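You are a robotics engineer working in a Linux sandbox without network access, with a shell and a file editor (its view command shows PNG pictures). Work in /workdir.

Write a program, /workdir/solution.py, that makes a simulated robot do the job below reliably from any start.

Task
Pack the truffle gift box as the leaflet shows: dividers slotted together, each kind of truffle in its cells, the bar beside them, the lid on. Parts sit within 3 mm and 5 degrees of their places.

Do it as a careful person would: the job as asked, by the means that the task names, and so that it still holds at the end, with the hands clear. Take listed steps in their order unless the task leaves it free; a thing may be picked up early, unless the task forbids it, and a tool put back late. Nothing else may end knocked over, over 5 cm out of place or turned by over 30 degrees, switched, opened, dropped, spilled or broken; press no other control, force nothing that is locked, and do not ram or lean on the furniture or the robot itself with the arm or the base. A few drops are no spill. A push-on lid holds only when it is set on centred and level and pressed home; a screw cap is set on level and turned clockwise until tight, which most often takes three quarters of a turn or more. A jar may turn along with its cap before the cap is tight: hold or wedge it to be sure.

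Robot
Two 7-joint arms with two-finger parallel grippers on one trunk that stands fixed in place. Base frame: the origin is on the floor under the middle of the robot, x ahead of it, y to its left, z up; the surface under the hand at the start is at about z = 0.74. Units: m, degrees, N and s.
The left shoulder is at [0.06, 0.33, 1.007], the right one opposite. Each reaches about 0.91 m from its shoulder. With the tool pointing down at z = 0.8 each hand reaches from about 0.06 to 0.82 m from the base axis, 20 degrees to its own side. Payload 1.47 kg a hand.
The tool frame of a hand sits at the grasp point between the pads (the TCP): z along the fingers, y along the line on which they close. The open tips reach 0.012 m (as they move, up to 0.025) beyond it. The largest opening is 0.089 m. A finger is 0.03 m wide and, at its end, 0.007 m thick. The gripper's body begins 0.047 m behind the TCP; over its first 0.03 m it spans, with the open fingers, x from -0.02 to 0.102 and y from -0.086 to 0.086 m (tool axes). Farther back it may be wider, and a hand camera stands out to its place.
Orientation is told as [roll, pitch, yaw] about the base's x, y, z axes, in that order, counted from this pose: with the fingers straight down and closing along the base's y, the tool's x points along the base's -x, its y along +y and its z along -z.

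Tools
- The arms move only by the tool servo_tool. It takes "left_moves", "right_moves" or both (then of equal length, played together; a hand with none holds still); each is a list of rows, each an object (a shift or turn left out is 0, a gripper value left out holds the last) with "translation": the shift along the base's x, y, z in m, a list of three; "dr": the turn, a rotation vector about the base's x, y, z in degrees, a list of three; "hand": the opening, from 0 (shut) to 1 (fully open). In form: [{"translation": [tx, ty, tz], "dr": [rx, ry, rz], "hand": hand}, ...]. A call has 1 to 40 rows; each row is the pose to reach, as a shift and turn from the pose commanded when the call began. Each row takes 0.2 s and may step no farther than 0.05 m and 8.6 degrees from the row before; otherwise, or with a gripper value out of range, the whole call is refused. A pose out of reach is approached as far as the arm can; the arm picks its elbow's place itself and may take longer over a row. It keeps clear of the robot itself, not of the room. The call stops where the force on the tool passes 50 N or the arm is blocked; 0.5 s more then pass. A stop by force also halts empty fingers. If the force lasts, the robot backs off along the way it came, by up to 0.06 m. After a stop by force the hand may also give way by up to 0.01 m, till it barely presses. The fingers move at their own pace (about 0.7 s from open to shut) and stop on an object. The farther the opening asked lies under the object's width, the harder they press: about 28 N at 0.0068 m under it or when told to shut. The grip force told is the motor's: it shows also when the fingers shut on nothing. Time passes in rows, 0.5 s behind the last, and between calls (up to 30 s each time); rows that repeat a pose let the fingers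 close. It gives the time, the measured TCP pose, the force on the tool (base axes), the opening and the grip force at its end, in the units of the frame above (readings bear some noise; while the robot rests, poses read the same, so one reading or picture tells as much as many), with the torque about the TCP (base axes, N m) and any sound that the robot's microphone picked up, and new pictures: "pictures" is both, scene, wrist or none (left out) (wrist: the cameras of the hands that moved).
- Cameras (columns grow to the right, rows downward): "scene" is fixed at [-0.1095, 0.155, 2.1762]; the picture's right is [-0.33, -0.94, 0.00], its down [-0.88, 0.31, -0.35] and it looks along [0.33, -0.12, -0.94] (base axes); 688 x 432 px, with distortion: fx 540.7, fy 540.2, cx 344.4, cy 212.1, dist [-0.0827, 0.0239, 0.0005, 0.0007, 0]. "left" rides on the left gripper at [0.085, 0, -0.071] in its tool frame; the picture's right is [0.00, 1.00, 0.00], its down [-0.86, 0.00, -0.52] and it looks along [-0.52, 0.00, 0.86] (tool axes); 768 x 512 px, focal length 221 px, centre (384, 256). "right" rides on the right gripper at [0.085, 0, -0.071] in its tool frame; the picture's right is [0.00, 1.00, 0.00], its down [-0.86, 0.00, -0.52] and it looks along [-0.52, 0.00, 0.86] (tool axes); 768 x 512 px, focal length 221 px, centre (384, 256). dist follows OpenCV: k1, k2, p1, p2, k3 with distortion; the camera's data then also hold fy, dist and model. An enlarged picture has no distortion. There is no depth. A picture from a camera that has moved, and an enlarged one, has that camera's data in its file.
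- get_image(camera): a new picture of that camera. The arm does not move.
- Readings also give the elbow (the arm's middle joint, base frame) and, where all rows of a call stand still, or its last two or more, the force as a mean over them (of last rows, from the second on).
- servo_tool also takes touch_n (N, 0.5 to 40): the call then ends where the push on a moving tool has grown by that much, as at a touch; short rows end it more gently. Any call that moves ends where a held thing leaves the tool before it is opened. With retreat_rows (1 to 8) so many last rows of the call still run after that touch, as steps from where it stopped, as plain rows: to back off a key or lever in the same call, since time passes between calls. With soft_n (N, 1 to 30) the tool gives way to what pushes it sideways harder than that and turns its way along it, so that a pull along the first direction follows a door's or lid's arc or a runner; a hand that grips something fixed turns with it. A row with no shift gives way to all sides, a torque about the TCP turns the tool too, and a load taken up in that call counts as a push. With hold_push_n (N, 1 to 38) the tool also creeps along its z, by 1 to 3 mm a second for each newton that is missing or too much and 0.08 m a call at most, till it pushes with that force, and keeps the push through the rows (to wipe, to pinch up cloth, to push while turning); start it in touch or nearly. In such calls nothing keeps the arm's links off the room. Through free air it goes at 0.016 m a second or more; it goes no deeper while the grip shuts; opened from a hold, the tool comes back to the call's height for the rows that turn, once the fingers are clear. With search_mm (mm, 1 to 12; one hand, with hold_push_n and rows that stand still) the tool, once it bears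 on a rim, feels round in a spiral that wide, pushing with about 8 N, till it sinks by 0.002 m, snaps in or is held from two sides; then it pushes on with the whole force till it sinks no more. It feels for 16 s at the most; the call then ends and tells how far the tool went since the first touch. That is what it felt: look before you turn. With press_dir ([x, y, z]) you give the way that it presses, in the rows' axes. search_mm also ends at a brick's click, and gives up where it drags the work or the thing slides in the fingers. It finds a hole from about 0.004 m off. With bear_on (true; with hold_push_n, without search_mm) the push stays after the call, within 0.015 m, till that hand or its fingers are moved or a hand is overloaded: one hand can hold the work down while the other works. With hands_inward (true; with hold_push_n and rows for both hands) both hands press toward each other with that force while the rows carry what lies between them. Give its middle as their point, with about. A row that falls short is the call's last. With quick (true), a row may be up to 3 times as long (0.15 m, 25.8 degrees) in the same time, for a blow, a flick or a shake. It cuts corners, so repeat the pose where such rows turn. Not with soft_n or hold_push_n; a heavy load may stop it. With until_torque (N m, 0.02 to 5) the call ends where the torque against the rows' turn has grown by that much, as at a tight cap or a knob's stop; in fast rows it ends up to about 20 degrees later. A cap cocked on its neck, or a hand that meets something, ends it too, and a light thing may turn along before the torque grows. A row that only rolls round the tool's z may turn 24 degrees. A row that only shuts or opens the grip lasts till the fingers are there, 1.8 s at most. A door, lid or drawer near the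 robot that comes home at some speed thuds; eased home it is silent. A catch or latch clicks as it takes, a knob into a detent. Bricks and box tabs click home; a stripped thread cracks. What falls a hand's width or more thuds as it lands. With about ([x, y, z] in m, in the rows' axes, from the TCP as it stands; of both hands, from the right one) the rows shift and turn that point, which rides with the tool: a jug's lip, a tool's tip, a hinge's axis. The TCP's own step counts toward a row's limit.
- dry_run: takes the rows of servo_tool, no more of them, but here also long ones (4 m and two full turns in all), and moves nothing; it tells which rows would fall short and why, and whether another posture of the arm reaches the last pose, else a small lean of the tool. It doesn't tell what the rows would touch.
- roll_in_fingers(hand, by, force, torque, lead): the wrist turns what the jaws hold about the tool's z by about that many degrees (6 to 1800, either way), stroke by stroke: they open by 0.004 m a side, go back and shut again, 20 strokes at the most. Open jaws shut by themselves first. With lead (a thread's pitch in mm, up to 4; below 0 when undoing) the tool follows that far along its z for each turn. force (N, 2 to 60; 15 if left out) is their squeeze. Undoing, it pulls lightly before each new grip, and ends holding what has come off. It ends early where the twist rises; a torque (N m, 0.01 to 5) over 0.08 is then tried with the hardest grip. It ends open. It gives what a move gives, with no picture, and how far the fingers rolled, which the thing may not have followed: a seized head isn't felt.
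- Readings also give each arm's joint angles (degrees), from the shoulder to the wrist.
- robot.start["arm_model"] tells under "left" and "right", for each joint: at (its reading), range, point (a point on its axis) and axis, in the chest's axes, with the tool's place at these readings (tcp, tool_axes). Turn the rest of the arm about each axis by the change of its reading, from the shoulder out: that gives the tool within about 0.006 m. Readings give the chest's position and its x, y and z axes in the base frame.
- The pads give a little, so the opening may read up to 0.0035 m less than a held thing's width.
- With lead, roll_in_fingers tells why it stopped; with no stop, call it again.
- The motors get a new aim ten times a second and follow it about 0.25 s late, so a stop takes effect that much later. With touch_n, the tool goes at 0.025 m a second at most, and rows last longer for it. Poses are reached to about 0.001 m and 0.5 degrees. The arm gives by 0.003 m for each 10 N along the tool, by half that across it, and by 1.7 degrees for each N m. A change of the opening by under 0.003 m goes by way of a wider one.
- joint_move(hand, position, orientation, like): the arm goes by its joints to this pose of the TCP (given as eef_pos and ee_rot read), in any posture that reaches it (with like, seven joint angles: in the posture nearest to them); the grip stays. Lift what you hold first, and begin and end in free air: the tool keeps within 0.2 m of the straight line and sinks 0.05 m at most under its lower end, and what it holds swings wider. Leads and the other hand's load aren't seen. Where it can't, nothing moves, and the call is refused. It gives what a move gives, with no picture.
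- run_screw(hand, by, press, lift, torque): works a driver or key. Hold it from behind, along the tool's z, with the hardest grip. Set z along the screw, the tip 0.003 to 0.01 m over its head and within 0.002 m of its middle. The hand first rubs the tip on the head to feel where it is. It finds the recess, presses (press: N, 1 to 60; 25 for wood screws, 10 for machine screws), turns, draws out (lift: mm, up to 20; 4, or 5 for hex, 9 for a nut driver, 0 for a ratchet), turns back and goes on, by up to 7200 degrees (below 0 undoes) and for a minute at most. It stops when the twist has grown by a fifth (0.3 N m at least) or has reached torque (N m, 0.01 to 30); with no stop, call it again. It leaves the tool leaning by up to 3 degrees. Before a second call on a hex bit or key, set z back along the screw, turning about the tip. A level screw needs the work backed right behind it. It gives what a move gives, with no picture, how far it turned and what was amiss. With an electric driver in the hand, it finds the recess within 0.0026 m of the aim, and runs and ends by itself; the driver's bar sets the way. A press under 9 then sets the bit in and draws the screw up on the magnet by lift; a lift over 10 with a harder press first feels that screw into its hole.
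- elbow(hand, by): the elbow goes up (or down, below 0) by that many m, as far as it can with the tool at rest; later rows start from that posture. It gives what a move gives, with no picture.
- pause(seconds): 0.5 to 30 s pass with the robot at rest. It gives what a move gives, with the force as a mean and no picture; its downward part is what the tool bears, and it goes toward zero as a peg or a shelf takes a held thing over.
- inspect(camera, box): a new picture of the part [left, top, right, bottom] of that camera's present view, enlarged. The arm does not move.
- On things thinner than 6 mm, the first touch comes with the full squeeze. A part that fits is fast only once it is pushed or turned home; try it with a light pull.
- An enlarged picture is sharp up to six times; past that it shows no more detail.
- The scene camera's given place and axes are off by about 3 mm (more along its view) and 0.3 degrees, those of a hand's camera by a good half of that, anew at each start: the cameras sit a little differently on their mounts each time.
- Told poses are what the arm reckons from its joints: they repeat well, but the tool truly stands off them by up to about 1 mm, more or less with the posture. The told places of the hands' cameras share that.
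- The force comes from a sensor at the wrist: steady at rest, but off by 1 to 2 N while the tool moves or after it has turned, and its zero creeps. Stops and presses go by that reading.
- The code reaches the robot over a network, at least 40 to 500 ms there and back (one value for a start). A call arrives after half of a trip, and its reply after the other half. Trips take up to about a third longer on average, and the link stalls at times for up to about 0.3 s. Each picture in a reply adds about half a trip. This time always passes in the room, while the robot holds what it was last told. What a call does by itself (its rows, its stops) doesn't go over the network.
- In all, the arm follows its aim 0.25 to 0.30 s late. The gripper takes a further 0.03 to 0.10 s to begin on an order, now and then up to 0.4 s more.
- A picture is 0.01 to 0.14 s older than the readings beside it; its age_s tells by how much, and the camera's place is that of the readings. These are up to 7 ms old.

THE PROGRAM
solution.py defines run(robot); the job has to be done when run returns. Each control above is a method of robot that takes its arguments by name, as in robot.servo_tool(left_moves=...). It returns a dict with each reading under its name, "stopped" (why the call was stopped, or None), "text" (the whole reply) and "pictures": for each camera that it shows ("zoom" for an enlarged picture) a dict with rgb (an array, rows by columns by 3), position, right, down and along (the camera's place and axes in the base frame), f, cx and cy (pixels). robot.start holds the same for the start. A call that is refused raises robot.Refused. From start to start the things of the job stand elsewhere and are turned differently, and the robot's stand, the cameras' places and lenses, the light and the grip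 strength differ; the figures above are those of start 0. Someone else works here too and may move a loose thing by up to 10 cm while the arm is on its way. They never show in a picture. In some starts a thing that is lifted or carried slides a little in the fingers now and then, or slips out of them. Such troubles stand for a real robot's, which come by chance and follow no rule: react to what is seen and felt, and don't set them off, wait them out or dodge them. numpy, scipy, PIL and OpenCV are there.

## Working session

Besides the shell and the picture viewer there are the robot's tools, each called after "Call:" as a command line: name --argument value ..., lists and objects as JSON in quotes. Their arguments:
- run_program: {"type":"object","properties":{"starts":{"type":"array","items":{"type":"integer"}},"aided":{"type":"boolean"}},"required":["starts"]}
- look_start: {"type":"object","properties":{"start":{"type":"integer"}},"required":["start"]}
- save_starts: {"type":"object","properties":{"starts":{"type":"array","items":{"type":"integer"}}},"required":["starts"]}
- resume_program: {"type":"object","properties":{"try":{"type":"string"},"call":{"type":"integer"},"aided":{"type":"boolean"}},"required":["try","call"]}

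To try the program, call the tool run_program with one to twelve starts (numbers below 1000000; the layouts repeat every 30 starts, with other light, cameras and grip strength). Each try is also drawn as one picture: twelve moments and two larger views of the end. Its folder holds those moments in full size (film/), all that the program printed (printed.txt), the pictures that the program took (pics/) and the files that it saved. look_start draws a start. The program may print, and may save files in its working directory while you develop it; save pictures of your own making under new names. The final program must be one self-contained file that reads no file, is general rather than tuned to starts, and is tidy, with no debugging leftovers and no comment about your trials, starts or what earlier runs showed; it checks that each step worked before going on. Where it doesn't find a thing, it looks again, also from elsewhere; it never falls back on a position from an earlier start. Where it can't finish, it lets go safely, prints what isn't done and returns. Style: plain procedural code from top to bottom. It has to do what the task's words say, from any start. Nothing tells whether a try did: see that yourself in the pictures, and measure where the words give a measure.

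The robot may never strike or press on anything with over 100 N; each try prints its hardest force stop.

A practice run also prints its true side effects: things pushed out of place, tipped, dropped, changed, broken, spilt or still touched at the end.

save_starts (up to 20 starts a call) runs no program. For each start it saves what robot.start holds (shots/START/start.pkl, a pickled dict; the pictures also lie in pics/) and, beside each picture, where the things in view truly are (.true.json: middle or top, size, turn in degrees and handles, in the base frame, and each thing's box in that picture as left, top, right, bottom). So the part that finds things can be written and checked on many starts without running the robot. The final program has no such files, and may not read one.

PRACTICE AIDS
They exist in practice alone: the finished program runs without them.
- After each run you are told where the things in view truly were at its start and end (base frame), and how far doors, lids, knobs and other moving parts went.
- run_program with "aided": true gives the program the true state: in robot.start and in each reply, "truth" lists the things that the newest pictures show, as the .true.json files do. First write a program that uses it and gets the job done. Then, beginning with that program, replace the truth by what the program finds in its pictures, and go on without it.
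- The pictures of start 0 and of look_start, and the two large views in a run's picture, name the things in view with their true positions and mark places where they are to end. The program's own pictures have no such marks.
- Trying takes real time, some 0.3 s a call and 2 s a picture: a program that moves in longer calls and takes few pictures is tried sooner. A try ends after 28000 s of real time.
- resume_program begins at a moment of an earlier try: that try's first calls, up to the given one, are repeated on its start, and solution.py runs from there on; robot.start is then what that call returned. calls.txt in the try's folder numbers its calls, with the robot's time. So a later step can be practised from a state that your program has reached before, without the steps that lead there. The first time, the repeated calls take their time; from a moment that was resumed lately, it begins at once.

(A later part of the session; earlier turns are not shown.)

```bash
cd /workdir && cat parts/30_vision* parts/32_edges* parts/34_truffles* parts/36_fallen*
```

```text
# ---------------------------------------------------------------- pictures

def make_view(hand, picture, hands):
    told = pose(np.column_stack([picture['right'], picture['down'], picture['along']]), picture['position'])
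    return SimpleNamespace(hand=hand, rgb=np.asarray(picture['rgb'], np.float32), f=picture['f'], hands=hands,
                           centre=np.array([picture['cx'], picture['cy']]) - 0.5,
                           camera=told @ state.mount[hand], shares=None)


def project(view, points):
    seen = apply(inv(view.camera), points)
    return seen[..., :2] / np.maximum(seen[..., 2:], 1e-3) * view.f + view.centre


def rays(view, pixels):
    flat = (pixels - view.centre) / view.f
    return np.concatenate([flat, np.ones_like(flat[..., :1])], -1) @ view.camera[:3, :3].T


def sample(image, pixels):
    """The image's values at these pixels, zero outside it."""
    flat = np.clip(pixels, -9, 9999).astype(np.float32).reshape(-1, 2)
    padded = np.resize(flat, (len(flat) // 1000 + 1, 1000, 2))
    values = cv2.remap(image, padded, None, cv2.INTER_LINEAR).reshape(-1, *image.shape[2:])
    return values[:len(flat)].reshape(*pixels.shape[:-1], *image.shape[2:])


def cast(things, origin, directions):
    """For each ray, the depth and the colour of the first cuboid that it meets."""
    depth = np.full(len(directions), np.inf)
    colour = np.full(len(directions), NEUTRAL)
    for item in things:
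        start = apply(inv(item.frame), origin)
        along = (directions @ item.frame[:3, :3]).T
        rate = 1 / np.where(abs(along) < 1e-9, 1e-9, along)
        for b in item.blocks:
            low, high = (b[0:6:2] - start)[:, None] * rate, (b[1:6:2] - start)[:, None] * rate
            near, far = np.minimum(low, high).max(0), np.maximum(low, high).min(0)
            first = (near > 0.01) & (near < far) & (near < depth)
            depth[first], colour[first] = near[first], b[6]
    return depth, colour


def covered(view, things, colours=range(PURPLE, HIDDEN + 1)):
    """A mask, a little too large, of the pixels in which these things should show one of these colours."""
    height, width = view.rgb.shape[:2]
    pixels = np.dstack(np.meshgrid(np.arange(2, width, 4), np.arange(2, height, 4))).astype(float)
    _, colour = cast(things, view.camera[:3, 3], rays(view, pixels.reshape(-1, 2)))
    mask = np.isin(colour, colours).reshape(pixels.shape[:2]).astype(np.float32)
    return cv2.resize(cv2.dilate(mask, np.ones((3, 3))), (width, height))


def open_pixels(view, covers=()):
    return 1 - covered(view, view.hands + list(covers))


def tints(rgb):
    level = np.log(np.maximum(rgb, 0) + 8)
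    return np.stack([level[..., 0] - level[..., 1], level[..., 2] - level[..., 1], level.mean(-1)], -1)


def white_of(views):
    """The tint of the bright, unclipped pixels: table, leaflet and wall."""
    rgb = np.vstack([view.rgb[::4, ::4].reshape(-1, 3) for view in views])
    every = tints(rgb)
    unclipped = every[rgb.max(1) < 250]
    bright = unclipped[unclipped[:, 2] > np.percentile(unclipped[:, 2], 60)]
    return np.float32([*np.median(bright[:, :2], 0), np.percentile(every[:, 2], 80)])


def shares(view):
    """For each colour, a picture of how likely each pixel is to show it; wood counts as gold."""
    if view.shares is None:
        found = tints(cv2.GaussianBlur(view.rgb, (0, 0), 0.8)) - state.white[view.hand]
        unshaded = found + SHADE * np.clip(found[..., 2:], -0.8, 0)
        likely = np.array([np.exp(-0.5 * ((((unshaded if i in (NEUTRAL, COCONUT) else found) - c[:3]) / c[3:]) ** 2).sum(-1))
                           for i, c in enumerate(COLOURS[:WOOD])])
        view.shares = likely / (likely.sum(0) + 0.003)
    return view.shares


# ---------------------------------------------------------------- rough search on a plan of the table

PLAN_STEP = 0.003
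PLAN = np.dstack(np.meshgrid(np.arange(0.15, 1.0, PLAN_STEP), np.arange(-0.65, 0.85, PLAN_STEP), indexing='ij'))


def marks(weight, height, blocks):
    """Areas of a thing that show one colour (or do not, with a weight below zero) at a height in mm."""
    return SimpleNamespace(weight=weight, height=height / 1000, blocks=blocks, colour=blocks[0][6])


def leaflet_marks(weight, up, across, half_width, colour):
    lean = np.radians(LEAFLET_LEAN)
    behind = up * np.sin(lean)
    return marks(weight, up * np.cos(lean),
                 [block((behind - 7, behind + 7), (y - half_width, y + half_width), 0, colour) for y in across])


LEAFLET_MARKS = ([leaflet_marks(-1, up, (-153, -51, 51, 153), 28, NEUTRAL) for up in (129, 216)]
                 + [leaflet_marks(1, up, (-205, -102, 0, 102, 205), 5, NEUTRAL) for up in (129, 216)]
                 + [leaflet_marks(1, 46, (-175, -79), 3, PURPLE), leaflet_marks(0.5, 216, (153,), 25, PURPLE),
                    leaflet_marks(1, 46, (-192, -50, 90), 8, NEUTRAL)])
BOX_MARKS = [marks(-1, 10, [block(110, 68, 0, NEUTRAL)]), marks(1, 10, [block((94, 111), 58, 0, ORANGE)]),
             marks(1, 22, ring((113, 71), (117, 75), 0, GOLD)),
             marks(1, 10, ring((128, 86), (140, 98), 0, NEUTRAL))]
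LID_MARKS = [marks(2, 36, ring((107, 67), (120, 78), 0, PURPLE)), marks(-1, 30, [block(90, 50, 0, PURPLE)]),
             marks(1, 39, [block(5, 75, 0, GOLD)]), marks(-1, 20, ring((132, 90), (145, 103), 0, PURPLE))]
BAR_MARKS = [marks(1, 22, [block(58, 8, 0, ORANGE)]), marks(-1, 15, ring((65, 16), (80, 30), 0, ORANGE))]


def rack_marks(indices):
    ends = [[b[0], b[1], b[2] - 0.002, b[3] + 0.002, 0, 0, GOLD] for b in racked(indices)]
    outside = [[s * 0.064, s * b[1], *b[2:]] for b in ends for s in (-1, 1)]
    return [marks(1, 10, [block(58, 92, 0, GOLD)]), marks(1, 15, outside or [block(58, 92, 0, GOLD)]),
            marks(-1, 10, [block(60, (100 * s, 115 * s), 0, GOLD) for s in (-1, 1)]
                  + [block((80 * s, 100 * s), (-90, 20), 0, GOLD) for s in (-1, 1)])]


def plan_of(views, masks, images, height):
    """The mean of the views' images over the plan's grid at one height; zero where none sees it."""
    points = np.dstack([PLAN, np.full(PLAN.shape[:2], TABLE + height)])
    total, count = 0, 1e-3
    for view, mask, image in zip(views, masks, images):
        both = sample(np.dstack([image * mask, mask]), project(view, points))
        total, count = total + both[..., 0], count + both[..., 1]
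    return total / count


def search(views, pattern, yaws, covers=()):
    """The level pose on the table where the marks agree best with the views, and a score up to 1."""
    masks = [open_pixels(view, covers) for view in views]
    plans = [plan_of(views, masks, [2 * shares(view)[m.colour] - 1 for view in views], m.height) for m in pattern]
    reach = int(max(np.hypot(*np.abs(b[:4]).reshape(2, 2).max(1)) for m in pattern for b in m.blocks) / PLAN_STEP) + 1
    offsets = np.dstack(np.mgrid[-reach:reach + 1, -reach:reach + 1]) * PLAN_STEP
    best = (-np.inf, None)
    for yaw in yaws:
        x, y = np.moveaxis(offsets @ turn('z', yaw)[:2, :2], -1, 0)
        total = 0
        for m, plan in zip(pattern, plans):
            kernel = sum((x >= min(b[:2])) & (x <= max(b[:2])) & (y >= b[2]) & (y <= b[3]) for b in m.blocks)
            total = total + m.weight * cv2.filter2D(plan, -1, kernel / kernel.sum(), borderType=cv2.BORDER_CONSTANT)
        score = total.max() / sum(abs(m.weight) for m in pattern)
        if score > best[0]:
            best = (score, shift(*PLAN[np.unravel_index(total.argmax(), total.shape)], TABLE) @ turn('z', yaw))
    return best


# ---------------------------------------------------------------- exact poses from edges

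# How far a pose may be off: three shifts in mm and three turns in degrees.
SPREAD = np.array([0.001] * 3 + [np.radians(1)] * 3)
ON_TABLE = SPREAD * [10, 10, 1, 0.25, 0.25, 5]
WOBBLE = SPREAD * [0.4, 0.4, 0.4, 0.05, 0.05, 0.05]
ROUGH_MOUNT = SPREAD * [2.5, 2.5, 2.5, 0.3, 0.3, 0.3]


def edge_points(blocks):
    """Points along the edges of the cuboids, and the way each edge runs."""
    points, ways = [], []
    for b, axis in itertools.product(blocks, range(3)):
        ranges = [b[0:2], b[2:4], b[4:6]]
        low, high = ranges[axis]
        if b[6] != HIDDEN and high - low > 0.0025:
            count = max(3, int((high - low) / 0.003))
            ranges[axis] = low + (high - low) * (np.arange(count) + 1) / (count + 1)
            points += itertools.product(*ranges)
            ways += [np.eye(3)[axis]] * 4 * count
    return np.array(points), np.array(ways)


def visible_edges(view, item, others, reach):
    """The edge points that should show between two colours, with a step across and along each in pixels."""
    points, ways = edge_points(item.blocks)
    pixels = project(view, apply(item.frame, points))
    along = unit(project(view, apply(item.frame, points + 1e-4 * ways)) - pixels)
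    depth = apply(inv(view.camera) @ item.frame, points)[:, 2]
    inside = (depth > 0.03) & (pixels > 8).all(1) & (pixels < np.subtract(view.rgb.shape[1::-1], 8)).all(1)
    points, pixels, along, depth = points[inside], pixels[inside], along[inside], depth[inside]
    across = along @ [[0, 1], [-1, 0]] * np.maximum(1, reach / 8 * view.f / depth)[:, None]
    probes = pixels[:, None] + np.array([-2.7, -0.1, 0.1, 2.7])[:, None] * across[:, None]
    hit, colour = cast([item] + others + view.hands, view.camera[:3, 3], rays(view, probes.reshape(-1, 2)))
    hit, colour = hit.reshape(-1, 4), colour.reshape(-1, 4)
    contrast = COLOURS[colour[:, 2] % HIDDEN, :2] - COLOURS[colour[:, 1] % HIDDEN, :2]
    shows = ((abs(hit[:, 1:3].min(1) - depth) < 0.002) & (colour != HIDDEN).all(1) & (norm(contrast, axis=1) > 0.15)
             & (colour[:, 0] == colour[:, 1]) & (colour[:, 2] == colour[:, 3]))
    return points[shows], pixels[shows], across[shows], along[shows], depth[shows], contrast[shows]


def find_edges(view, item, others, reach):
    """Edge points of the thing, the planes through the camera in which they are seen, and how many were due."""
    points, pixels, across, along, depth, contrast = visible_edges(view, item, others, reach)
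    if not len(points):
        return points, points, 0
    steps = np.arange(-22, 23) / 2
    line = pixels[:, None] + steps[:, None] * across[:, None]
    profile = np.mean([sample(view.rgb, line + k * along[:, None]) for k in range(-2, 3)], 0)
    window = [profile[:, 6 + k:len(steps) - 6 + k] for k in range(-6, 7)]
    before, after = np.mean(window[:3], 0), np.mean(window[-3:], 0)
    mismatch = norm((tints(after) - tints(before))[..., :2] - contrast[:, None], axis=2) / norm(contrast, axis=1)[:, None]
    change = unit(after - before)
    strength = ((window[8] - window[4]) * change).sum(2) * np.clip(1.5 * (0.85 - mismatch), 0, 1)
    metres = steps[6:-6] * (norm(across, axis=1) * depth / view.f)[:, None]
    best = np.arange(len(points)), (strength * np.exp(-0.5 * (metres / reach) ** 2)).argmax(1)
    rise = np.array([((w - before) * change).sum(2)[best] for w in window[2:11]])
    fine = 2 - 0.5 * (rise[1:] + rise[:-1]).sum(0) / 2 / (norm(after - before, axis=2)[best] + 1e-6)
    good = (strength[best] > 3) & (abs(fine) < 1)
    seen = pixels + (steps[6:-6][best[1]] + fine)[:, None] * across
    planes = unit(np.cross(rays(view, seen), rays(view, seen + along))) @ view.camera[:3, :3]
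    return points[good], planes[good], len(points)


def fit(views, item, spread=ON_TABLE, reach=0.008, mount_spread=0 * SPREAD):
    """Moves the thing, and a little the cameras, until its edges lie on those in the pictures.

    The first camera stays as told, so the pose is exact for the arm as it stood then.
    Returns the share of the edges that agree.
    """
    if spread is ON_TABLE:
        item.frame = shift(*item.frame[:2, 3], TABLE) @ turn('z', heading(item.frame[:3, 0]))
    others = [other for other in state.things if other is not item]
    spreads = np.concatenate([spread, mount_spread, 0 * WOBBLE] + [WOBBLE] * (len(views) - 1)) + 1e-8
    if mount_spread.any():
        spreads[12:18] = WOBBLE
    total = np.zeros(len(spreads))
    while True:
        edges = [find_edges(view, item, others, reach) for view in views]
        for _ in range(5):
            normal, pull, agreeing = np.diag(spreads ** -2.0), total / spreads ** 2, 0
            for i, (view, (points, planes, _)) in enumerate(zip(views, edges)):
                relative = inv(view.camera) @ item.frame
                seen, facing = apply(relative, points), planes @ relative[:3, :3]
                error = (seen * planes).sum(1)
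                slope = np.zeros((len(points), len(spreads)))
                slope[:, :6] = np.hstack([facing, np.cross(points, facing)])
                slope[:, 6:12] = slope[:, 12 + 6 * i:18 + 6 * i] = -np.hstack([planes, np.cross(seen, planes)])
                noise = np.hypot(0.0002, 0.7 * seen[:, 2] / view.f)
                weight = 1 / (1 + (error / np.maximum(reach / 3, 0.6 * noise)) ** 2) / noise ** 2 / (1 + len(points) / 60)
                normal, pull = normal + slope.T @ (weight[:, None] * slope), pull + slope.T @ (weight * error)
                agreeing += (abs(error) < 0.0003 + noise).sum()
            step = -np.linalg.solve(normal, pull)
            total += step
            item.frame = item.frame @ twist(step[:6])
            for i, view in enumerate(views):
                view.camera = view.camera @ twist(step[6:12] + step[12 + 6 * i:18 + 6 * i])
        reach /= 2
        if reach < 0.0004:
            state.mount[views[0].hand] = state.mount[views[0].hand] @ twist(total[6:12])
            return agreeing / max(20, sum(due for _, _, due in edges))


# ---------------------------------------------------------------- truffles in pictures

def truffle_skin():
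    """Points on a truffle, their normals scaled by the area they stand for, and whether they are paper."""
    count = 320
    angle = np.arange(count) * np.pi * (3 - 5 ** 0.5)
    level = (np.arange(count) + 0.5) / count
    outward = np.column_stack([np.cos(angle), np.sin(angle), 0 * angle])
    height = CUP_RIM[1] + level * (BALL - CUP_RIM[1])
    ball = outward * np.sqrt(BALL ** 2 - height ** 2)[:, None] + height[:, None] * UP
    radius, height = (np.array(CUP_FOOT) + level[:, None] * np.subtract(CUP_RIM, CUP_FOOT)).T
    side = outward * radius[:, None] + height[:, None] * UP
    foot = outward * CUP_FOOT[0] * np.sqrt(level)[:, None] + CUP_FOOT[1] * UP
    rim = outward * (BALL + level * (CUP_RIM[0] - BALL))[:, None] + CUP_RIM[1] * UP
    points = np.vstack([ball, side[::2], foot[::5], rim[::8]])
    normals = np.vstack([ball / BALL * 6.1, unit(outward - 0.27 * UP)[::2] * 8.2,
                         [-8.3 * UP] * len(foot[::5]), [3.0 * UP] * len(rim[::8])])
    return points, normals, np.arange(len(points)) >= count


SKIN, SKIN_NORMALS, PAPER = truffle_skin()


def truffle_spots(views, covers):
    """Places on the white table or in the box that look like a truffle, as (score, place, kind)."""
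    masks = [open_pixels(view, covers) for view in views]
    plans = {c: plan_of(views, masks, [shares(view)[c] for view in views], 0.022) for c in (CUP, *KINDS)}
    white = plan_of(views, masks, [tints(view.rgb)[..., 2] > state.white[view.hand][2] - 0.35 for view in views], 0)
    in_box = (abs((PLAN - state.box.frame[:2, 3]) @ state.box.frame[:2, :2]) < [0.12, 0.078]).all(2)
    plans[CUP][in_box] *= 0.6
    white[in_box] = 1
    radius = np.hypot(*np.mgrid[-16:17, -16:17]) * PLAN_STEP

    def mean_over(plan, inner, outer):
        kernel = (radius >= inner) & (radius < outer)
        return cv2.filter2D(plan, -1, kernel / kernel.sum(), borderType=cv2.BORDER_CONSTANT)

    standout = {c: mean_over(plan, 0, 0.015) - mean_over(plan, 0.022, 0.03) for c, plan in plans.items()}
    score = sum(standout.values()) * np.minimum(1, mean_over(white, 0.025, 0.048) / 0.55) ** 2
    spots = []
    while score.max() > 0.25 and len(spots) < 30:
        cell = np.unravel_index(score.argmax(), score.shape)
        spots.append((score[cell], np.append(PLAN[cell], TABLE + 0.02), max(KINDS, key=lambda k: standout[k][cell])))
        score[norm(PLAN - PLAN[cell], axis=2) < 0.03] = 0
    return spots


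def skin_in_view(view, frames, distance):
    """For each pose, where the skin's points lie in the picture and what share of the outline each covers."""
    turns = frames[:, :3, :3].transpose(0, 2, 1)
    points = SKIN @ turns + frames[:, None, :3, 3]
    area = (unit(view.camera[:3, 3] - points) * (SKIN_NORMALS @ turns)).sum(2)
    nearness = distance / norm(frames[:, :3, 3] - view.camera[:3, 3], axis=1)
    return project(view, points), np.maximum(0, area) * nearness[:, None] ** 2 / 900


def fit_truffle(views, guess, spread, covers=()):
    """A score up to 1, and the pose and kind of truffle that best explain the colours near the guess.

    The spread tells how far it may be off: across and in height in metres, and in tilt in radians.
    """
    votes, distances = [], [norm(guess - view.camera[:3, 3]) for view in views]
    for view, distance in zip(views, distances):
        white_in_box = shares(view)[NEUTRAL] * covered(view, [state.box])
        ball, paper = shares(view)[COCOA:].sum(0) + white_in_box, shares(view)[CUP]
        vote = np.dstack([2 * ball + paper - 1, 2 * paper + ball - 1]) * open_pixels(view, covers)[..., None]
        votes.append(cv2.GaussianBlur(np.float32(vote), (0, 0), max(1, 0.0005 * view.f / distance)))
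    chance = np.random.default_rng(0)
    expected, spread = np.append(guess, UP), np.repeat(spread, [2, 1, 3])
    mean, scatter = expected, np.diag(spread ** 2)
    for count in [900] + [150] * 15:
        trials = chance.multivariate_normal(mean, scatter, count)
        trials[:, 3:] = unit(trials[:, 3:])
        frames = np.tile(np.eye(4), (count, 1, 1))
        frames[:, :3, :3], frames[:, :3, 3] = Rotation.from_rotvec(lean_to(trials[:, 3:])).as_matrix(), trials[:, :3]
        scores = -0.002 * (((trials - expected) / spread) ** 2).sum(1)
        for view, vote, distance in zip(views, votes, distances):
            pixels, area = skin_in_view(view, frames, distance)
            found = sample(vote, pixels)
            scores = scores + (area * np.where(PAPER, found[..., 1], found[..., 0])).sum(1) / len(views)
        elite = trials[np.argsort(-scores)[:25]]
        mean, scatter = elite.mean(0), 0.2 * scatter + np.cov(elite.T)
    frame = twist(np.append(mean[:3], lean_to(unit(mean[3:]))))
    seen = [(view, *skin_in_view(view, frame[None], 1)) for view in views]
    weights = {kind: sum((sample(shares(view)[kind], pixels) * area * ~PAPER).sum() for view, pixels, area in seen)
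               for kind in KINDS}
    return scores.max(), frame, max(weights, key=weights.get)


# ---------------------------------------------------------------- fallen things in pictures

def colour_votes(view, item):
    """1 where the thing's colour shows unaccounted for, 0 where other things account for it, -1 where it is absent."""
    others = [other for other in state.things if other is not item and other.name not in ('leaflet', 'wall')]
    seen = shares(view)[item.colour]
    if item.colour == GOLD:
        tint = tints(cv2.GaussianBlur(view.rgb, (0, 0), 1.2)) - state.white[view.hand]
        woody = np.degrees(np.arctan2(tint[..., 0], -tint[..., 1])) > GOLD_HUE
        seen = seen * (1 - woody * open_pixels(view, [state.box]))
    votes = (seen * (2 - covered(view, others, [item.colour, HIDDEN])) - 1) * open_pixels(view, named('leaflet'))
    return cv2.GaussianBlur(np.float32(votes), (0, 0), 1.2)


def fit_colour(views, item):
    """Finds a thing that may lie any way by its colour; returns the shares of it that the views show, added up."""
    chance, corners = np.random.default_rng(0), corners_of(item.blocks)
    middle, size = (corners.min(0) + corners.max(0)) / 2, np.ptp(corners, axis=0)
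    inner = [np.add(b, [0.0007, -0.0007] * 3 + [0]) for b in item.blocks if b[6] == item.colour]
    points = chance.permutation(surface_points(inner))[:150] - middle
    votes = [colour_votes(view, item) for view in views]
    layers = [np.dstack([PLAN, np.full(PLAN.shape[:2], TABLE + height)]) for height in np.arange(0.002, 0.05, 0.006)]
    seeds = np.vstack([layer[sum(sample(vote, project(view, layer)) for view, vote in zip(views, votes)) > 0.7]
                       for layer in layers])
    if not len(seeds):
        return 0
    rolls = 15 if item.name == 'lid' else 180
    turns = Rotation.from_euler('xyz', chance.uniform(-1, 1, (6000, 3)) * [rolls, 15, 180], degrees=True).as_matrix()
    places = chance.choice(seeds, 6000) - np.einsum('nij,nj->ni', turns, chance.choice(points, 6000))
    for spread in np.geomspace(1, 0.02, 30):
        spots = points @ turns.transpose(0, 2, 1) + places[:, None]
        seen = np.array([sample(vote, project(view, spots)).mean(1) for view, vote in zip(views, votes)])
        sights = np.array([unit(places - view.camera[:3, 3]) for view in views])
        areas = abs(np.einsum('vni,nij->vnj', sights, turns)) @ unit(1 / size)
        sunk = np.maximum(0, TABLE - spots[..., 2].min(1))
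        best = np.argsort(200 * sunk - (seen * areas).sum(0))[:150]
        score, item.frame = seen[:, best[0]].sum(), pose(turns[best[0]], places[best[0]]) @ shift(*-middle)
        parents = np.tile(best, 6)
        steps = chance.normal(0, spread, (len(parents), 6)) * [0.02, 0.006, 0.006, np.radians(rolls) / 6, 0.1, 0.1]
        steps[:len(best)] = 0
        places = places[parents] + np.einsum('nij,nj->ni', turns[parents], steps[:, :3])
        turns = turns[parents] @ Rotation.from_rotvec(steps[:, 3:]).as_matrix()
    return score


def turn_right_way(views, item):
    """Of the four ways in which a cuboid fills its outline, takes that in which its notches or letters show best."""
    half = shift(z=item.blocks[0][5] / 2)
    frames = [item.frame @ half @ flip @ inv(half) for flip in (np.eye(4), *(turn(axis, 180) for axis in 'xyz'))]
    along = np.arange(-14, 15)[:, None, None] * [0.0005, 0, 0]
    contrasts = np.zeros((4, 13))
    for view, (i, frame) in itertools.product(views, enumerate(frames)):
        profile = sample(tints(cv2.GaussianBlur(view.rgb, (0, 0), 1.2)), project(view, apply(frame, item.signs + along)))
        steps = [norm(profile[8:21] - beside, axis=2) for beside in (profile[:13], profile[16:])]
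        contrasts[i] += np.sqrt(np.minimum(*steps)).mean(1)
    item.frame = frames[contrasts.max(1).argmax()]
    return contrasts.max(1)
```

```bash
cd /workdir && cat parts/40_looking* parts/45_handling* parts/47_mending*
```

```text
# ---------------------------------------------------------------- looking

CUBE = corners_of([block(1000, 1000, 1000, HIDDEN)])
WIDE_SIDES = ([-0.08, 0.08, 0.33], [-0.08, -0.08, 0.33])
NEAR_SIDES = ([-0.07, -0.05, 0.24], [-0.03, 0.06, 0.22])
PARKING = {'left': tool_at((0.38, 0.47, 1.12), 270), 'right': tool_at((0.38, -0.42, 1.12), 270)}
SURVEY = {'left': [tool_at((0.55, 0.45, 1.15), 270), tool_at((0.52, 0.22, 1.15), 270)],
          'right': [tool_at((0.46, -0.22, 1.15), 340), tool_at((0.62, -0.22, 1.15), 340),
                    tool_at((0.52, 0.02, 1.15), 0)]}


def take_view(hand, window):
    picture = state.robot.inspect(camera=hand, box=[int(edge) for edge in window])['pictures']['zoom']
    return make_view(hand, picture, [gripper(h) for h in HANDS])


def snap(hand, points):
    """A picture enlarged to these points."""
    lens = state.lens[hand]
    size = np.array(lens.rgb.shape[1::-1])
    pixels = np.clip(project(lens, apply(inv(tool(hand)), points)), 0, size)
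    low, high = pixels.min(0) - 6, pixels.max(0) + 6
    half = np.array([3, 2]) * int(np.clip(((high - low) / [6, 4]).max() + 1, 22, size[0] // 6))
    middle = np.clip((low + high) // 2, half, size - half)
    return take_view(hand, [*(middle - half), *(middle + half)])


def extent_of(item, margin=0.0):
    corners = corners_of(item.blocks)
    return apply(item.frame, np.where(CUBE < 0, corners.min(0) - margin, corners.max(0) + margin))


def share_in_sight(hand, frame, points, things):
    """The share of the points that this hand's camera would see, clear of its fingers, from a tool pose."""
    eye = (frame @ state.lens[hand].camera)[:3, 3]
    x, y, z = ((points - eye) @ frame[:3, :3]).T
    depth, _ = cast(things, eye, points - eye)
    return np.mean((x < 0.28 * z) & (x > -0.68 * z) & (abs(y) < 1.1 * z) & (depth > 0.9))


def look_from(hand, points, offset, opening=None, avoid=(), yaws=None):
    """Brings the camera to about this offset from the points, and takes a picture of them."""
    middle, things, outline = points.mean(0), obstacles(hand), laden_outline(hand, opening)
    tall = [item for item in things if item.name in ('leaflet', 'hand')]
    mount = state.lens[hand].camera[:3, 3]
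    homeward = unit((SHOULDER[hand] + [0.25, 0, 0] - middle) * [1, 1, 0]) + 0.5 * UP
    options = []
    if yaws is None:
        yaws = yaw_and_lean(state.aim[hand])[0] + np.arange(0, 360, 15)
    for back, pitch, yaw in itertools.product((0, 0.04, 0.08, 0.14, 0.2), (0, 15, 30, -15), yaws):
        frame = tool_at(middle + offset + back * homeward, yaw, -pitch) @ shift(*-mount)
        if within_reach(hand, frame):
            cost = effort(hand, state.aim[hand], frame) + 2 * abs(pitch) + 1500 * back
            options.append((cost + 2500 * (1 - share_in_sight(hand, frame, points, tall)), frame))
    tried = 0
    for _, frame in sorted(options, key=lambda option: option[0]):
        if tried < 6 and clearance(frame, outline, things + list(avoid), TABLE + 0.045) > 0.02:
            tried += 1
            if travel(hand, frame, opening):
                return snap(hand, points)
    raise Stuck(f'the {hand} hand finds no place to look from')


def park(hand):
    if difference(state.aim[hand], PARKING[hand])[0] > 0.01 and not travel(hand, PARKING[hand]):
        raise Stuck(f'the {hand} hand finds no way back')


def call_hand(place, preferred):
    """The preferred hand if it reaches this place pointing down, else the nearer one; the other is parked."""
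    distances = {hand: norm((place - SHOULDER[hand])[:2]) for hand in HANDS}
    hand = preferred if distances[preferred] < 0.7 else min(distances, key=distances.get)
    park(OTHER[hand])
    return hand


def survey(aside=0.0):
    """Pictures of the whole table from both hands."""
    views = []
    for hand in HANDS:
        park(OTHER[hand])
        for frame in SURVEY[hand]:
            if travel(hand, shift(aside, aside) @ frame):
                views.append(take_view(hand, [192, 20, 576, 276]))
    return views


def look_again(item, hand):
    """Seeks a thing that is not where it was: first near there, then on the whole table."""
    around = item.frame[:3, 3] + CUBE * [0.15, 0.15, 0]
    covers = named('leaflet') + [held for held in state.held.values() if held]
    for aside in (None, 0, -0.06):
        views = [look_from(hand, around, side) for side in WIDE_SIDES] if aside is None else survey(aside)
        score, frame = search(views, item.marks, range(0, 360, 4), covers)
        if score > 0.6:
            item.frame = frame
            if fit(views, item) > 0.4:
                park(OTHER[hand])
                return
    raise Stuck(f'the {item.name} is nowhere to be seen')


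def locate(item, hand):
    """Measures a thing on the table from two sides."""
    for _ in range(3):
        before = item.frame
        views = [look_from(hand, extent_of(item, 0.01), side) for side in NEAR_SIDES]
        if fit(views, item) > 0.6:
            return
        item.frame = before
        look_again(item, hand)
    raise Stuck(f'the {item.name} cannot be measured')


# ---------------------------------------------------------------- picking and placing

def backed(frame, distance):
    return frame @ shift(z=-distance)


def raised(frame, height):
    return shift(z=height) @ frame


def lower(hand, goal, force, beyond=0.0):
    """Goes to the goal, or a little beyond, unless it touches first; returns how far it stayed short."""
    way = unit(goal[:3, 3] - state.aim[hand][:3, 3])
    move(hand, shift(*beyond * way) @ goal, step=0.004, touch_n=force)
    return float((goal[:3, 3] - tool(hand)[:3, 3]) @ way)


def take_hold(hand, item):
    item.grip, item.taken_at = inv(tool(hand)) @ item.frame, item.frame[:3, 3].copy()
    state.held[hand] = item


def let_go(hand, opening):
    state.held[hand] = None
    set_fingers(hand, opening)


def approach(hand, base, grips, opening, height=0.035, floor=TABLE):
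    """Brings the hand over the best of these (cost, tool pose on a thing) that is free; returns it, or None."""
    outline, things, options = outline_of(hand, opening), obstacles(hand, but=[base]), []
    ranked = [(cost + effort(hand, state.aim[hand], base.frame @ grip), grip) for cost, grip in grips
              if all(within_reach(hand, backed(base.frame @ grip, back)) for back in (0, height))]
    for cost, grip in sorted(ranked, key=lambda option: option[0]):
        if sum(total < cost for total, _ in options) >= 12:
            break
        gaps = (clearance(backed(base.frame @ grip, back), outline, things, floor) for back in (0, 0.012, height))
        gaps = list(itertools.takewhile(lambda gap: gap > 0.0005, gaps))
        if len(gaps) == 3:
            options.append((cost + 40000 * max(0, 0.005 - min(gaps)), grip))
    for _, grip in sorted(options, key=lambda option: option[0])[:12]:
        if travel(hand, backed(base.frame @ grip, height), opening, then=[base.frame @ grip]):
            return grip
    return None


def grasp(hand, goal, thickness, beyond=0.0):
    """Goes in to a grip and shuts the fingers; True if they hold something about this thick, else it backs off."""
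    opening = width(hand)
    move(hand, backed(goal, 0.02))
    if lower(hand, goal, 5, beyond) < 0.002 and 0.5 * thickness < set_fingers(hand, 0) < thickness + 0.003:
        return True
    set_fingers(hand, opening)
    move(hand, backed(goal, 0.035))
    return False


def still_there(hand, item):
    """A last look from over the grip; True if the thing has hardly moved."""
    before = item.frame
    if fit([snap(hand, extent_of(item, 0.01))], item, reach=0.004) < 0.55:
        item.frame = before
        locate(item, hand)
        return False
    distance, angle = difference(before, item.frame)
    return distance < 0.005 and angle < 3


def pick(hand, base, grips, thickness):
    """Shuts the fingers by one of these (cost, grip) on a thing that stands on the table; True if they hold."""
    for _ in range(4):
        grip = approach(hand, base, grips, thickness + FINGER_ROOM)
        if grip is None:
            return False
        if still_there(hand, base):
            return grasp(hand, base.frame @ grip, thickness)
    return False


def seat_for(hand, seats, grip):
    """Of these seats in the box, the lowest that this grip can serve, with the least turning; or None."""
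    outline, things, usable = outline_of(hand, 0.03), named('leaflet') + named('wall'), []
    for seat in seats:
        goal = state.box.frame @ seat @ grip
        if all(within_reach(hand, raised(goal, z)) for z in (0, 0.05)) and clearance(goal, outline, things, 0) > 0.005:
            usable.append((effort(hand, state.aim[hand], goal) + 200000 * seat[2, 3], seat))
    return min(usable, key=lambda option: option[0])[1] if usable else None


def clear_of_box(hand, seat, grip, opening):
    """The seat, raised until the fingers have room to open there."""
    outline = outline_of(hand, opening)
    return next(raised(seat, z) for z in np.arange(0, 0.2, 0.0005)
                if clearance(state.box.frame @ raised(seat, z) @ grip, outline, [state.box]) > 0.0013)


def watch_box(hand):
    """Sets the idle hand's camera where it sees the box from the side, out of the working hand's way."""
    if state.watching != hand:
        offset = np.array([-0.16, 0.24 if hand == 'left' else -0.24, 0.19])
        points = apply(state.box.frame, corners_of([block(123, 81, (0, 60), HIDDEN)]))
        look_from(hand, points, offset, 0.004, [thing('room', state.box.frame, [block(185, 140, (0, 400), HIDDEN)])])
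        state.watching = hand


def box_views(hand, points):
    """Pictures from the working and the watching hand, with the box measured in them; None if it has moved."""
    hands = [hand] + [state.watching] * (state.watching == OTHER[hand])
    views, before = [snap(h, points) for h in hands], state.box.frame
    if fit(views, state.box) > 0.5:
        return views
    state.box.frame = before
    look_again(state.box, hand)
    return None


def view_from_above(hand, points, height):
    """A picture from straight above these points of the box, with the box measured in it."""
    for _ in range(3):
        before = state.box.frame
        view = look_from(hand, apply(before, points), height * UP)
        if fit([view], state.box, reach=0.004) > 0.45:
            return view
        state.box.frame = before
        locate(state.box, hand)
    raise Stuck('the box cannot be measured')


def line_up(hand, item, hover, spread):
    """Carries the held thing to just over a seat in the box and measures both there; returns the seat."""
    for _ in range(6):
        watch_box(OTHER[hand])
        seat = seat_for(hand, item.seats, inv(item.grip))
        if seat is None or not travel(hand, state.box.frame @ seat @ hover @ inv(item.grip)):
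            raise Stuck(f'there is no way to the box with the {item.name}')
        views = box_views(hand, np.vstack([extent_of(state.box), extent_of(item, 0.01)]))
        if views and fit(views, item, spread) > 0.5:
            fit(views[:1], item, spread * [1, 1, 0, 0, 0, 1], reach=0.004)
            take_hold(hand, item)
            distance, angle = difference(item.frame, state.box.frame @ seat @ hover)
            if distance < 0.005 and angle < 2:
                return seat
    raise Stuck(f'the {item.name} cannot be lined up with the box')


def is_home(views, item, seat, spread):
    """Whether these pictures show the thing on its seat."""
    item.frame = state.box.frame @ seat
    if not views or fit(views, item, spread) < 0.5:
        return False
    distance, angle = difference(item.frame, state.box.frame @ seat)
    return distance < 0.0025 and angle < 4


def joins_box(views, item, seat, spread):
    """Whether a thing that was let go in the box is home; if so, it counts as a part of the box from now on."""
    if not is_home(views, item, seat, spread):
        return False
    forget(item)
    state.box.blocks += moved_blocks(seat, item.blocks)
    return True


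# ---------------------------------------------------------------- cuboids: dividers and bar

def thickness_of(item, side=0):
    """What lies between the fingers when they come from above (side 0) or from one of the other long sides."""
    return item.blocks[0][5] if side % 2 else 2 * item.blocks[0][3]


def depth_of(item, side):
    return min(item.depth, thickness_of(item, side + 1) / 2)


def side_grip(item, side, along, yaw, roll=0, pitch=0):
    """A grip on a long side; a rolled hand turns the thing square as it shuts."""
    depth = depth_of(item, side)
    face = shift(z=item.blocks[0][5] / 2) @ turn('x', 90 * side) @ shift(along, 0, thickness_of(item, side + 1) / 2)
    leaning = shift(z=-depth / 2) @ turn('x', roll) @ turn('y', pitch)
    return face @ leaning @ tool_at((0, 0, tip_depth(0.01) - depth / 2), yaw)


def top_grips(hand, item, rolls=range(-36, 37, 2), pitches=(0,)):
    """The grips, with their costs, by which this hand can set the thing into the box."""
    return [(60 * abs(roll) + 150 * abs(pitch) + 15000 * abs(along), side_grip(item, 0, along, yaw, roll, pitch))
            for (along, yaw), pitch in itertools.product(item.holds, pitches)
            if seat_for(hand, item.seats, side_grip(item, 0, along, yaw, 0, pitch)) is not None for roll in rolls]


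def passing_grips(hand, item, side, rolls=(0,)):
    """Any grips on this side; cheaper where they leave the other hand room for a grip on the top."""
    wanted = np.array([grip[0, 3] for _, grip in top_grips(OTHER[hand], item, [0])])
    end = item.blocks[0][1] - 0.008
    return [(1500 + 60 * abs(roll) + 3000 * abs(along) + 1500 * (abs(wanted - along) < 0.048).all(),
             side_grip(item, side, along, yaw, roll))
            for along, yaw, roll in itertools.product(np.linspace(-end, end, 15), (0, 180), rolls)]


def hold_square(hand, item):
    """Takes hold of a cuboid, which the pads have turned square and brought to their middle."""
    grip = inv(tool(hand)) @ item.frame
    normal = max((sign * grip[:3, k] for k in (1, 2) for sign in (-1, 1)), key=lambda axis: axis[1])
    squaring = Rotation.from_rotvec(unit(np.cross(normal, [0, 1, 0])) * np.arccos(min(1, normal[1]))).as_matrix()
    grip = shift(z=0.02) @ pose(squaring) @ shift(z=-0.02) @ grip
    item.frame = tool(hand) @ shift(y=-apply(grip, corners_of(item.blocks))[:, 1].mean()) @ grip
    take_hold(hand, item)


def meetings(giver, item, grips, opening):
    """Poses in the air where the other hand can take the held thing by one of these grips, best first."""
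    taker, held, options = OTHER[giver], inv(item.grip), []
    outlines = {giver: outline_of(giver), taker: outline_of(taker, opening)}
    fingers = [thing('fingers', held, gripper_blocks(width(giver) + FINGER_ROOM))]
    things = [other for other in state.things if other is not item]
    for cost, grip in grips:
        if abs(held[:3, 2] @ grip[:3, 2]) > 0.5 or clearance(grip, outlines[taker], fingers, -1) < 0.008:
            continue
        holds = {giver: held, taker: grip}
        leftward, up = unit(holds['right'][:3, 2] - holds['left'][:3, 2]), -unit(held[:3, 2] + grip[:3, 2])
        for back, yaw in itertools.product((0.03, 0.09), range(-45, 46, 15)):
            place = shift(state.box.frame[0, 3] - back, np.clip(state.box.frame[1, 3], -0.1, 0.1), TABLE + 0.12)
            frame = place @ turn('z', yaw) @ pose([np.cross(leftward, up), leftward, up])
            tools = {hand: frame @ holds[hand] for hand in HANDS}
            if all(within_reach(h, tools[h]) and clearance(tools[h], outlines[h], things) > 0.02 for h in HANDS):
                twisted = sum(max(0, abs(wrist_angle(hand, tools[hand]) - 180) - 120) for hand in HANDS)
                options.append((cost + 4 * abs(yaw) + 10 * twisted + 500 * back, frame, grip))
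    return sorted(options, key=lambda option: option[0])


def hand_over(giver, item, side, grips):
    """Passes the held thing to the other hand, by one of these grips on this side; True if that hand has it."""
    taker, thickness = OTHER[giver], thickness_of(item, side)
    for _, frame, grip in meetings(giver, item, grips, thickness + FINGER_ROOM)[:6]:
        park(taker)
        if not (travel(giver, frame @ inv(item.grip))
                and travel(taker, backed(frame @ grip, 0.05), thickness + FINGER_ROOM, then=[frame @ grip])):
            continue
        views = [snap(hand, extent_of(item, 0.01)) for hand in (taker, giver)]
        if fit(views, item, SPREAD * [3, 2, 2, 4, 2, 2], reach=0.006) > 0.4:
            take_hold(giver, item)
        state.held[giver] = None
        if grasp(taker, tool(giver) @ item.grip @ grip, thickness, min(0.004, item.depth - depth_of(item, side))):
            hold_square(taker, item)
            set_fingers(giver, width(giver) + FINGER_ROOM)
            move(giver, backed(state.aim[giver], 0.07))
            return True
        state.held[giver] = item
    return False


# ---------------------------------------------------------------- picking up what has fallen

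def find_fallen(hand, item):
    """Seeks a thing round where it was lost, then on the whole table, and measures it; returns the hand for it."""
    forget(item)
    around = np.append(item.frame[:2, 3], TABLE) + CUBE * [0.17, 0.17, 0]
    for aside in (None, 0, -0.06):
        park(OTHER[hand])
        views = [look_from(hand, around, side) for side in WIDE_SIDES] if aside is None else survey(aside)
        if fit_colour(views, item) > 0.25:
            hand = call_hand(item.frame[:3, 3], hand)
            across = unit(np.cross(UP, item.frame[:3, 0]))
            views = [look_from(hand, extent_of(item, 0.015), 0.19 * UP + step * across) for step in (-0.11, 0, 0.11)]
            if fit_colour(views, item) > 0.6:
                state.things.append(item)
                if item.name != 'lid':
                    turn_right_way(views, item)
                return hand
    raise Stuck(f'a fallen {item.name} is nowhere to be seen')


def pick_cuboid(hand, item):
    """Picks up a cuboid however it lies, and passes it on till it is held by its top; returns that hand, or None."""
    for side in sorted(range(4), key=lambda side: (item.frame @ side_grip(item, side, 0, 0))[2, 2])[:2]:
        thickness, beyond = thickness_of(item, side), min(0.004, item.depth - depth_of(item, side))
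        final = top_grips(hand, item) if side == 0 else []
        grips = final + passing_grips(hand, item, side, (-3, 0, 3) if beyond else range(-36, 37, 6))
        grip = approach(hand, item, grips, thickness + FINGER_ROOM)
        if grip is not None:
            break
    if grip is None or not grasp(hand, item.frame @ grip, thickness, beyond):
        return None
    hold_square(hand, item)
    move(hand, raised(state.aim[hand], 0.035), step=0.008)
    if any(grip is other for _, other in final):
        return hand
    for _ in range(4):
        if hand_over(hand, item, 0, top_grips(OTHER[hand], item, [0])):
            return OTHER[hand]
        if not any(hand_over(hand, item, side, passing_grips(OTHER[hand], item, side)) for side in range(4)):
            break
        hand = OTHER[hand]
    raise Stuck(f'a fallen {item.name} cannot be turned upright')


def put_in(hand, item, pick_up, pick_again, insert):
    """Picks a part up and sets it in, and does so anew from wherever it falls or comes to sit wrong."""
    for attempt in range(8):
        try:
            if attempt:
                hand = find_fallen(hand, item)
            holder = pick_again(hand, item) if attempt else pick_up(hand, item)
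            if holder and insert(holder, item):
                return
        except Dropped:
            print(f'The {item.name} slipped out of the fingers.')
    raise Stuck(f'the {item.name} cannot be brought to its place')
```

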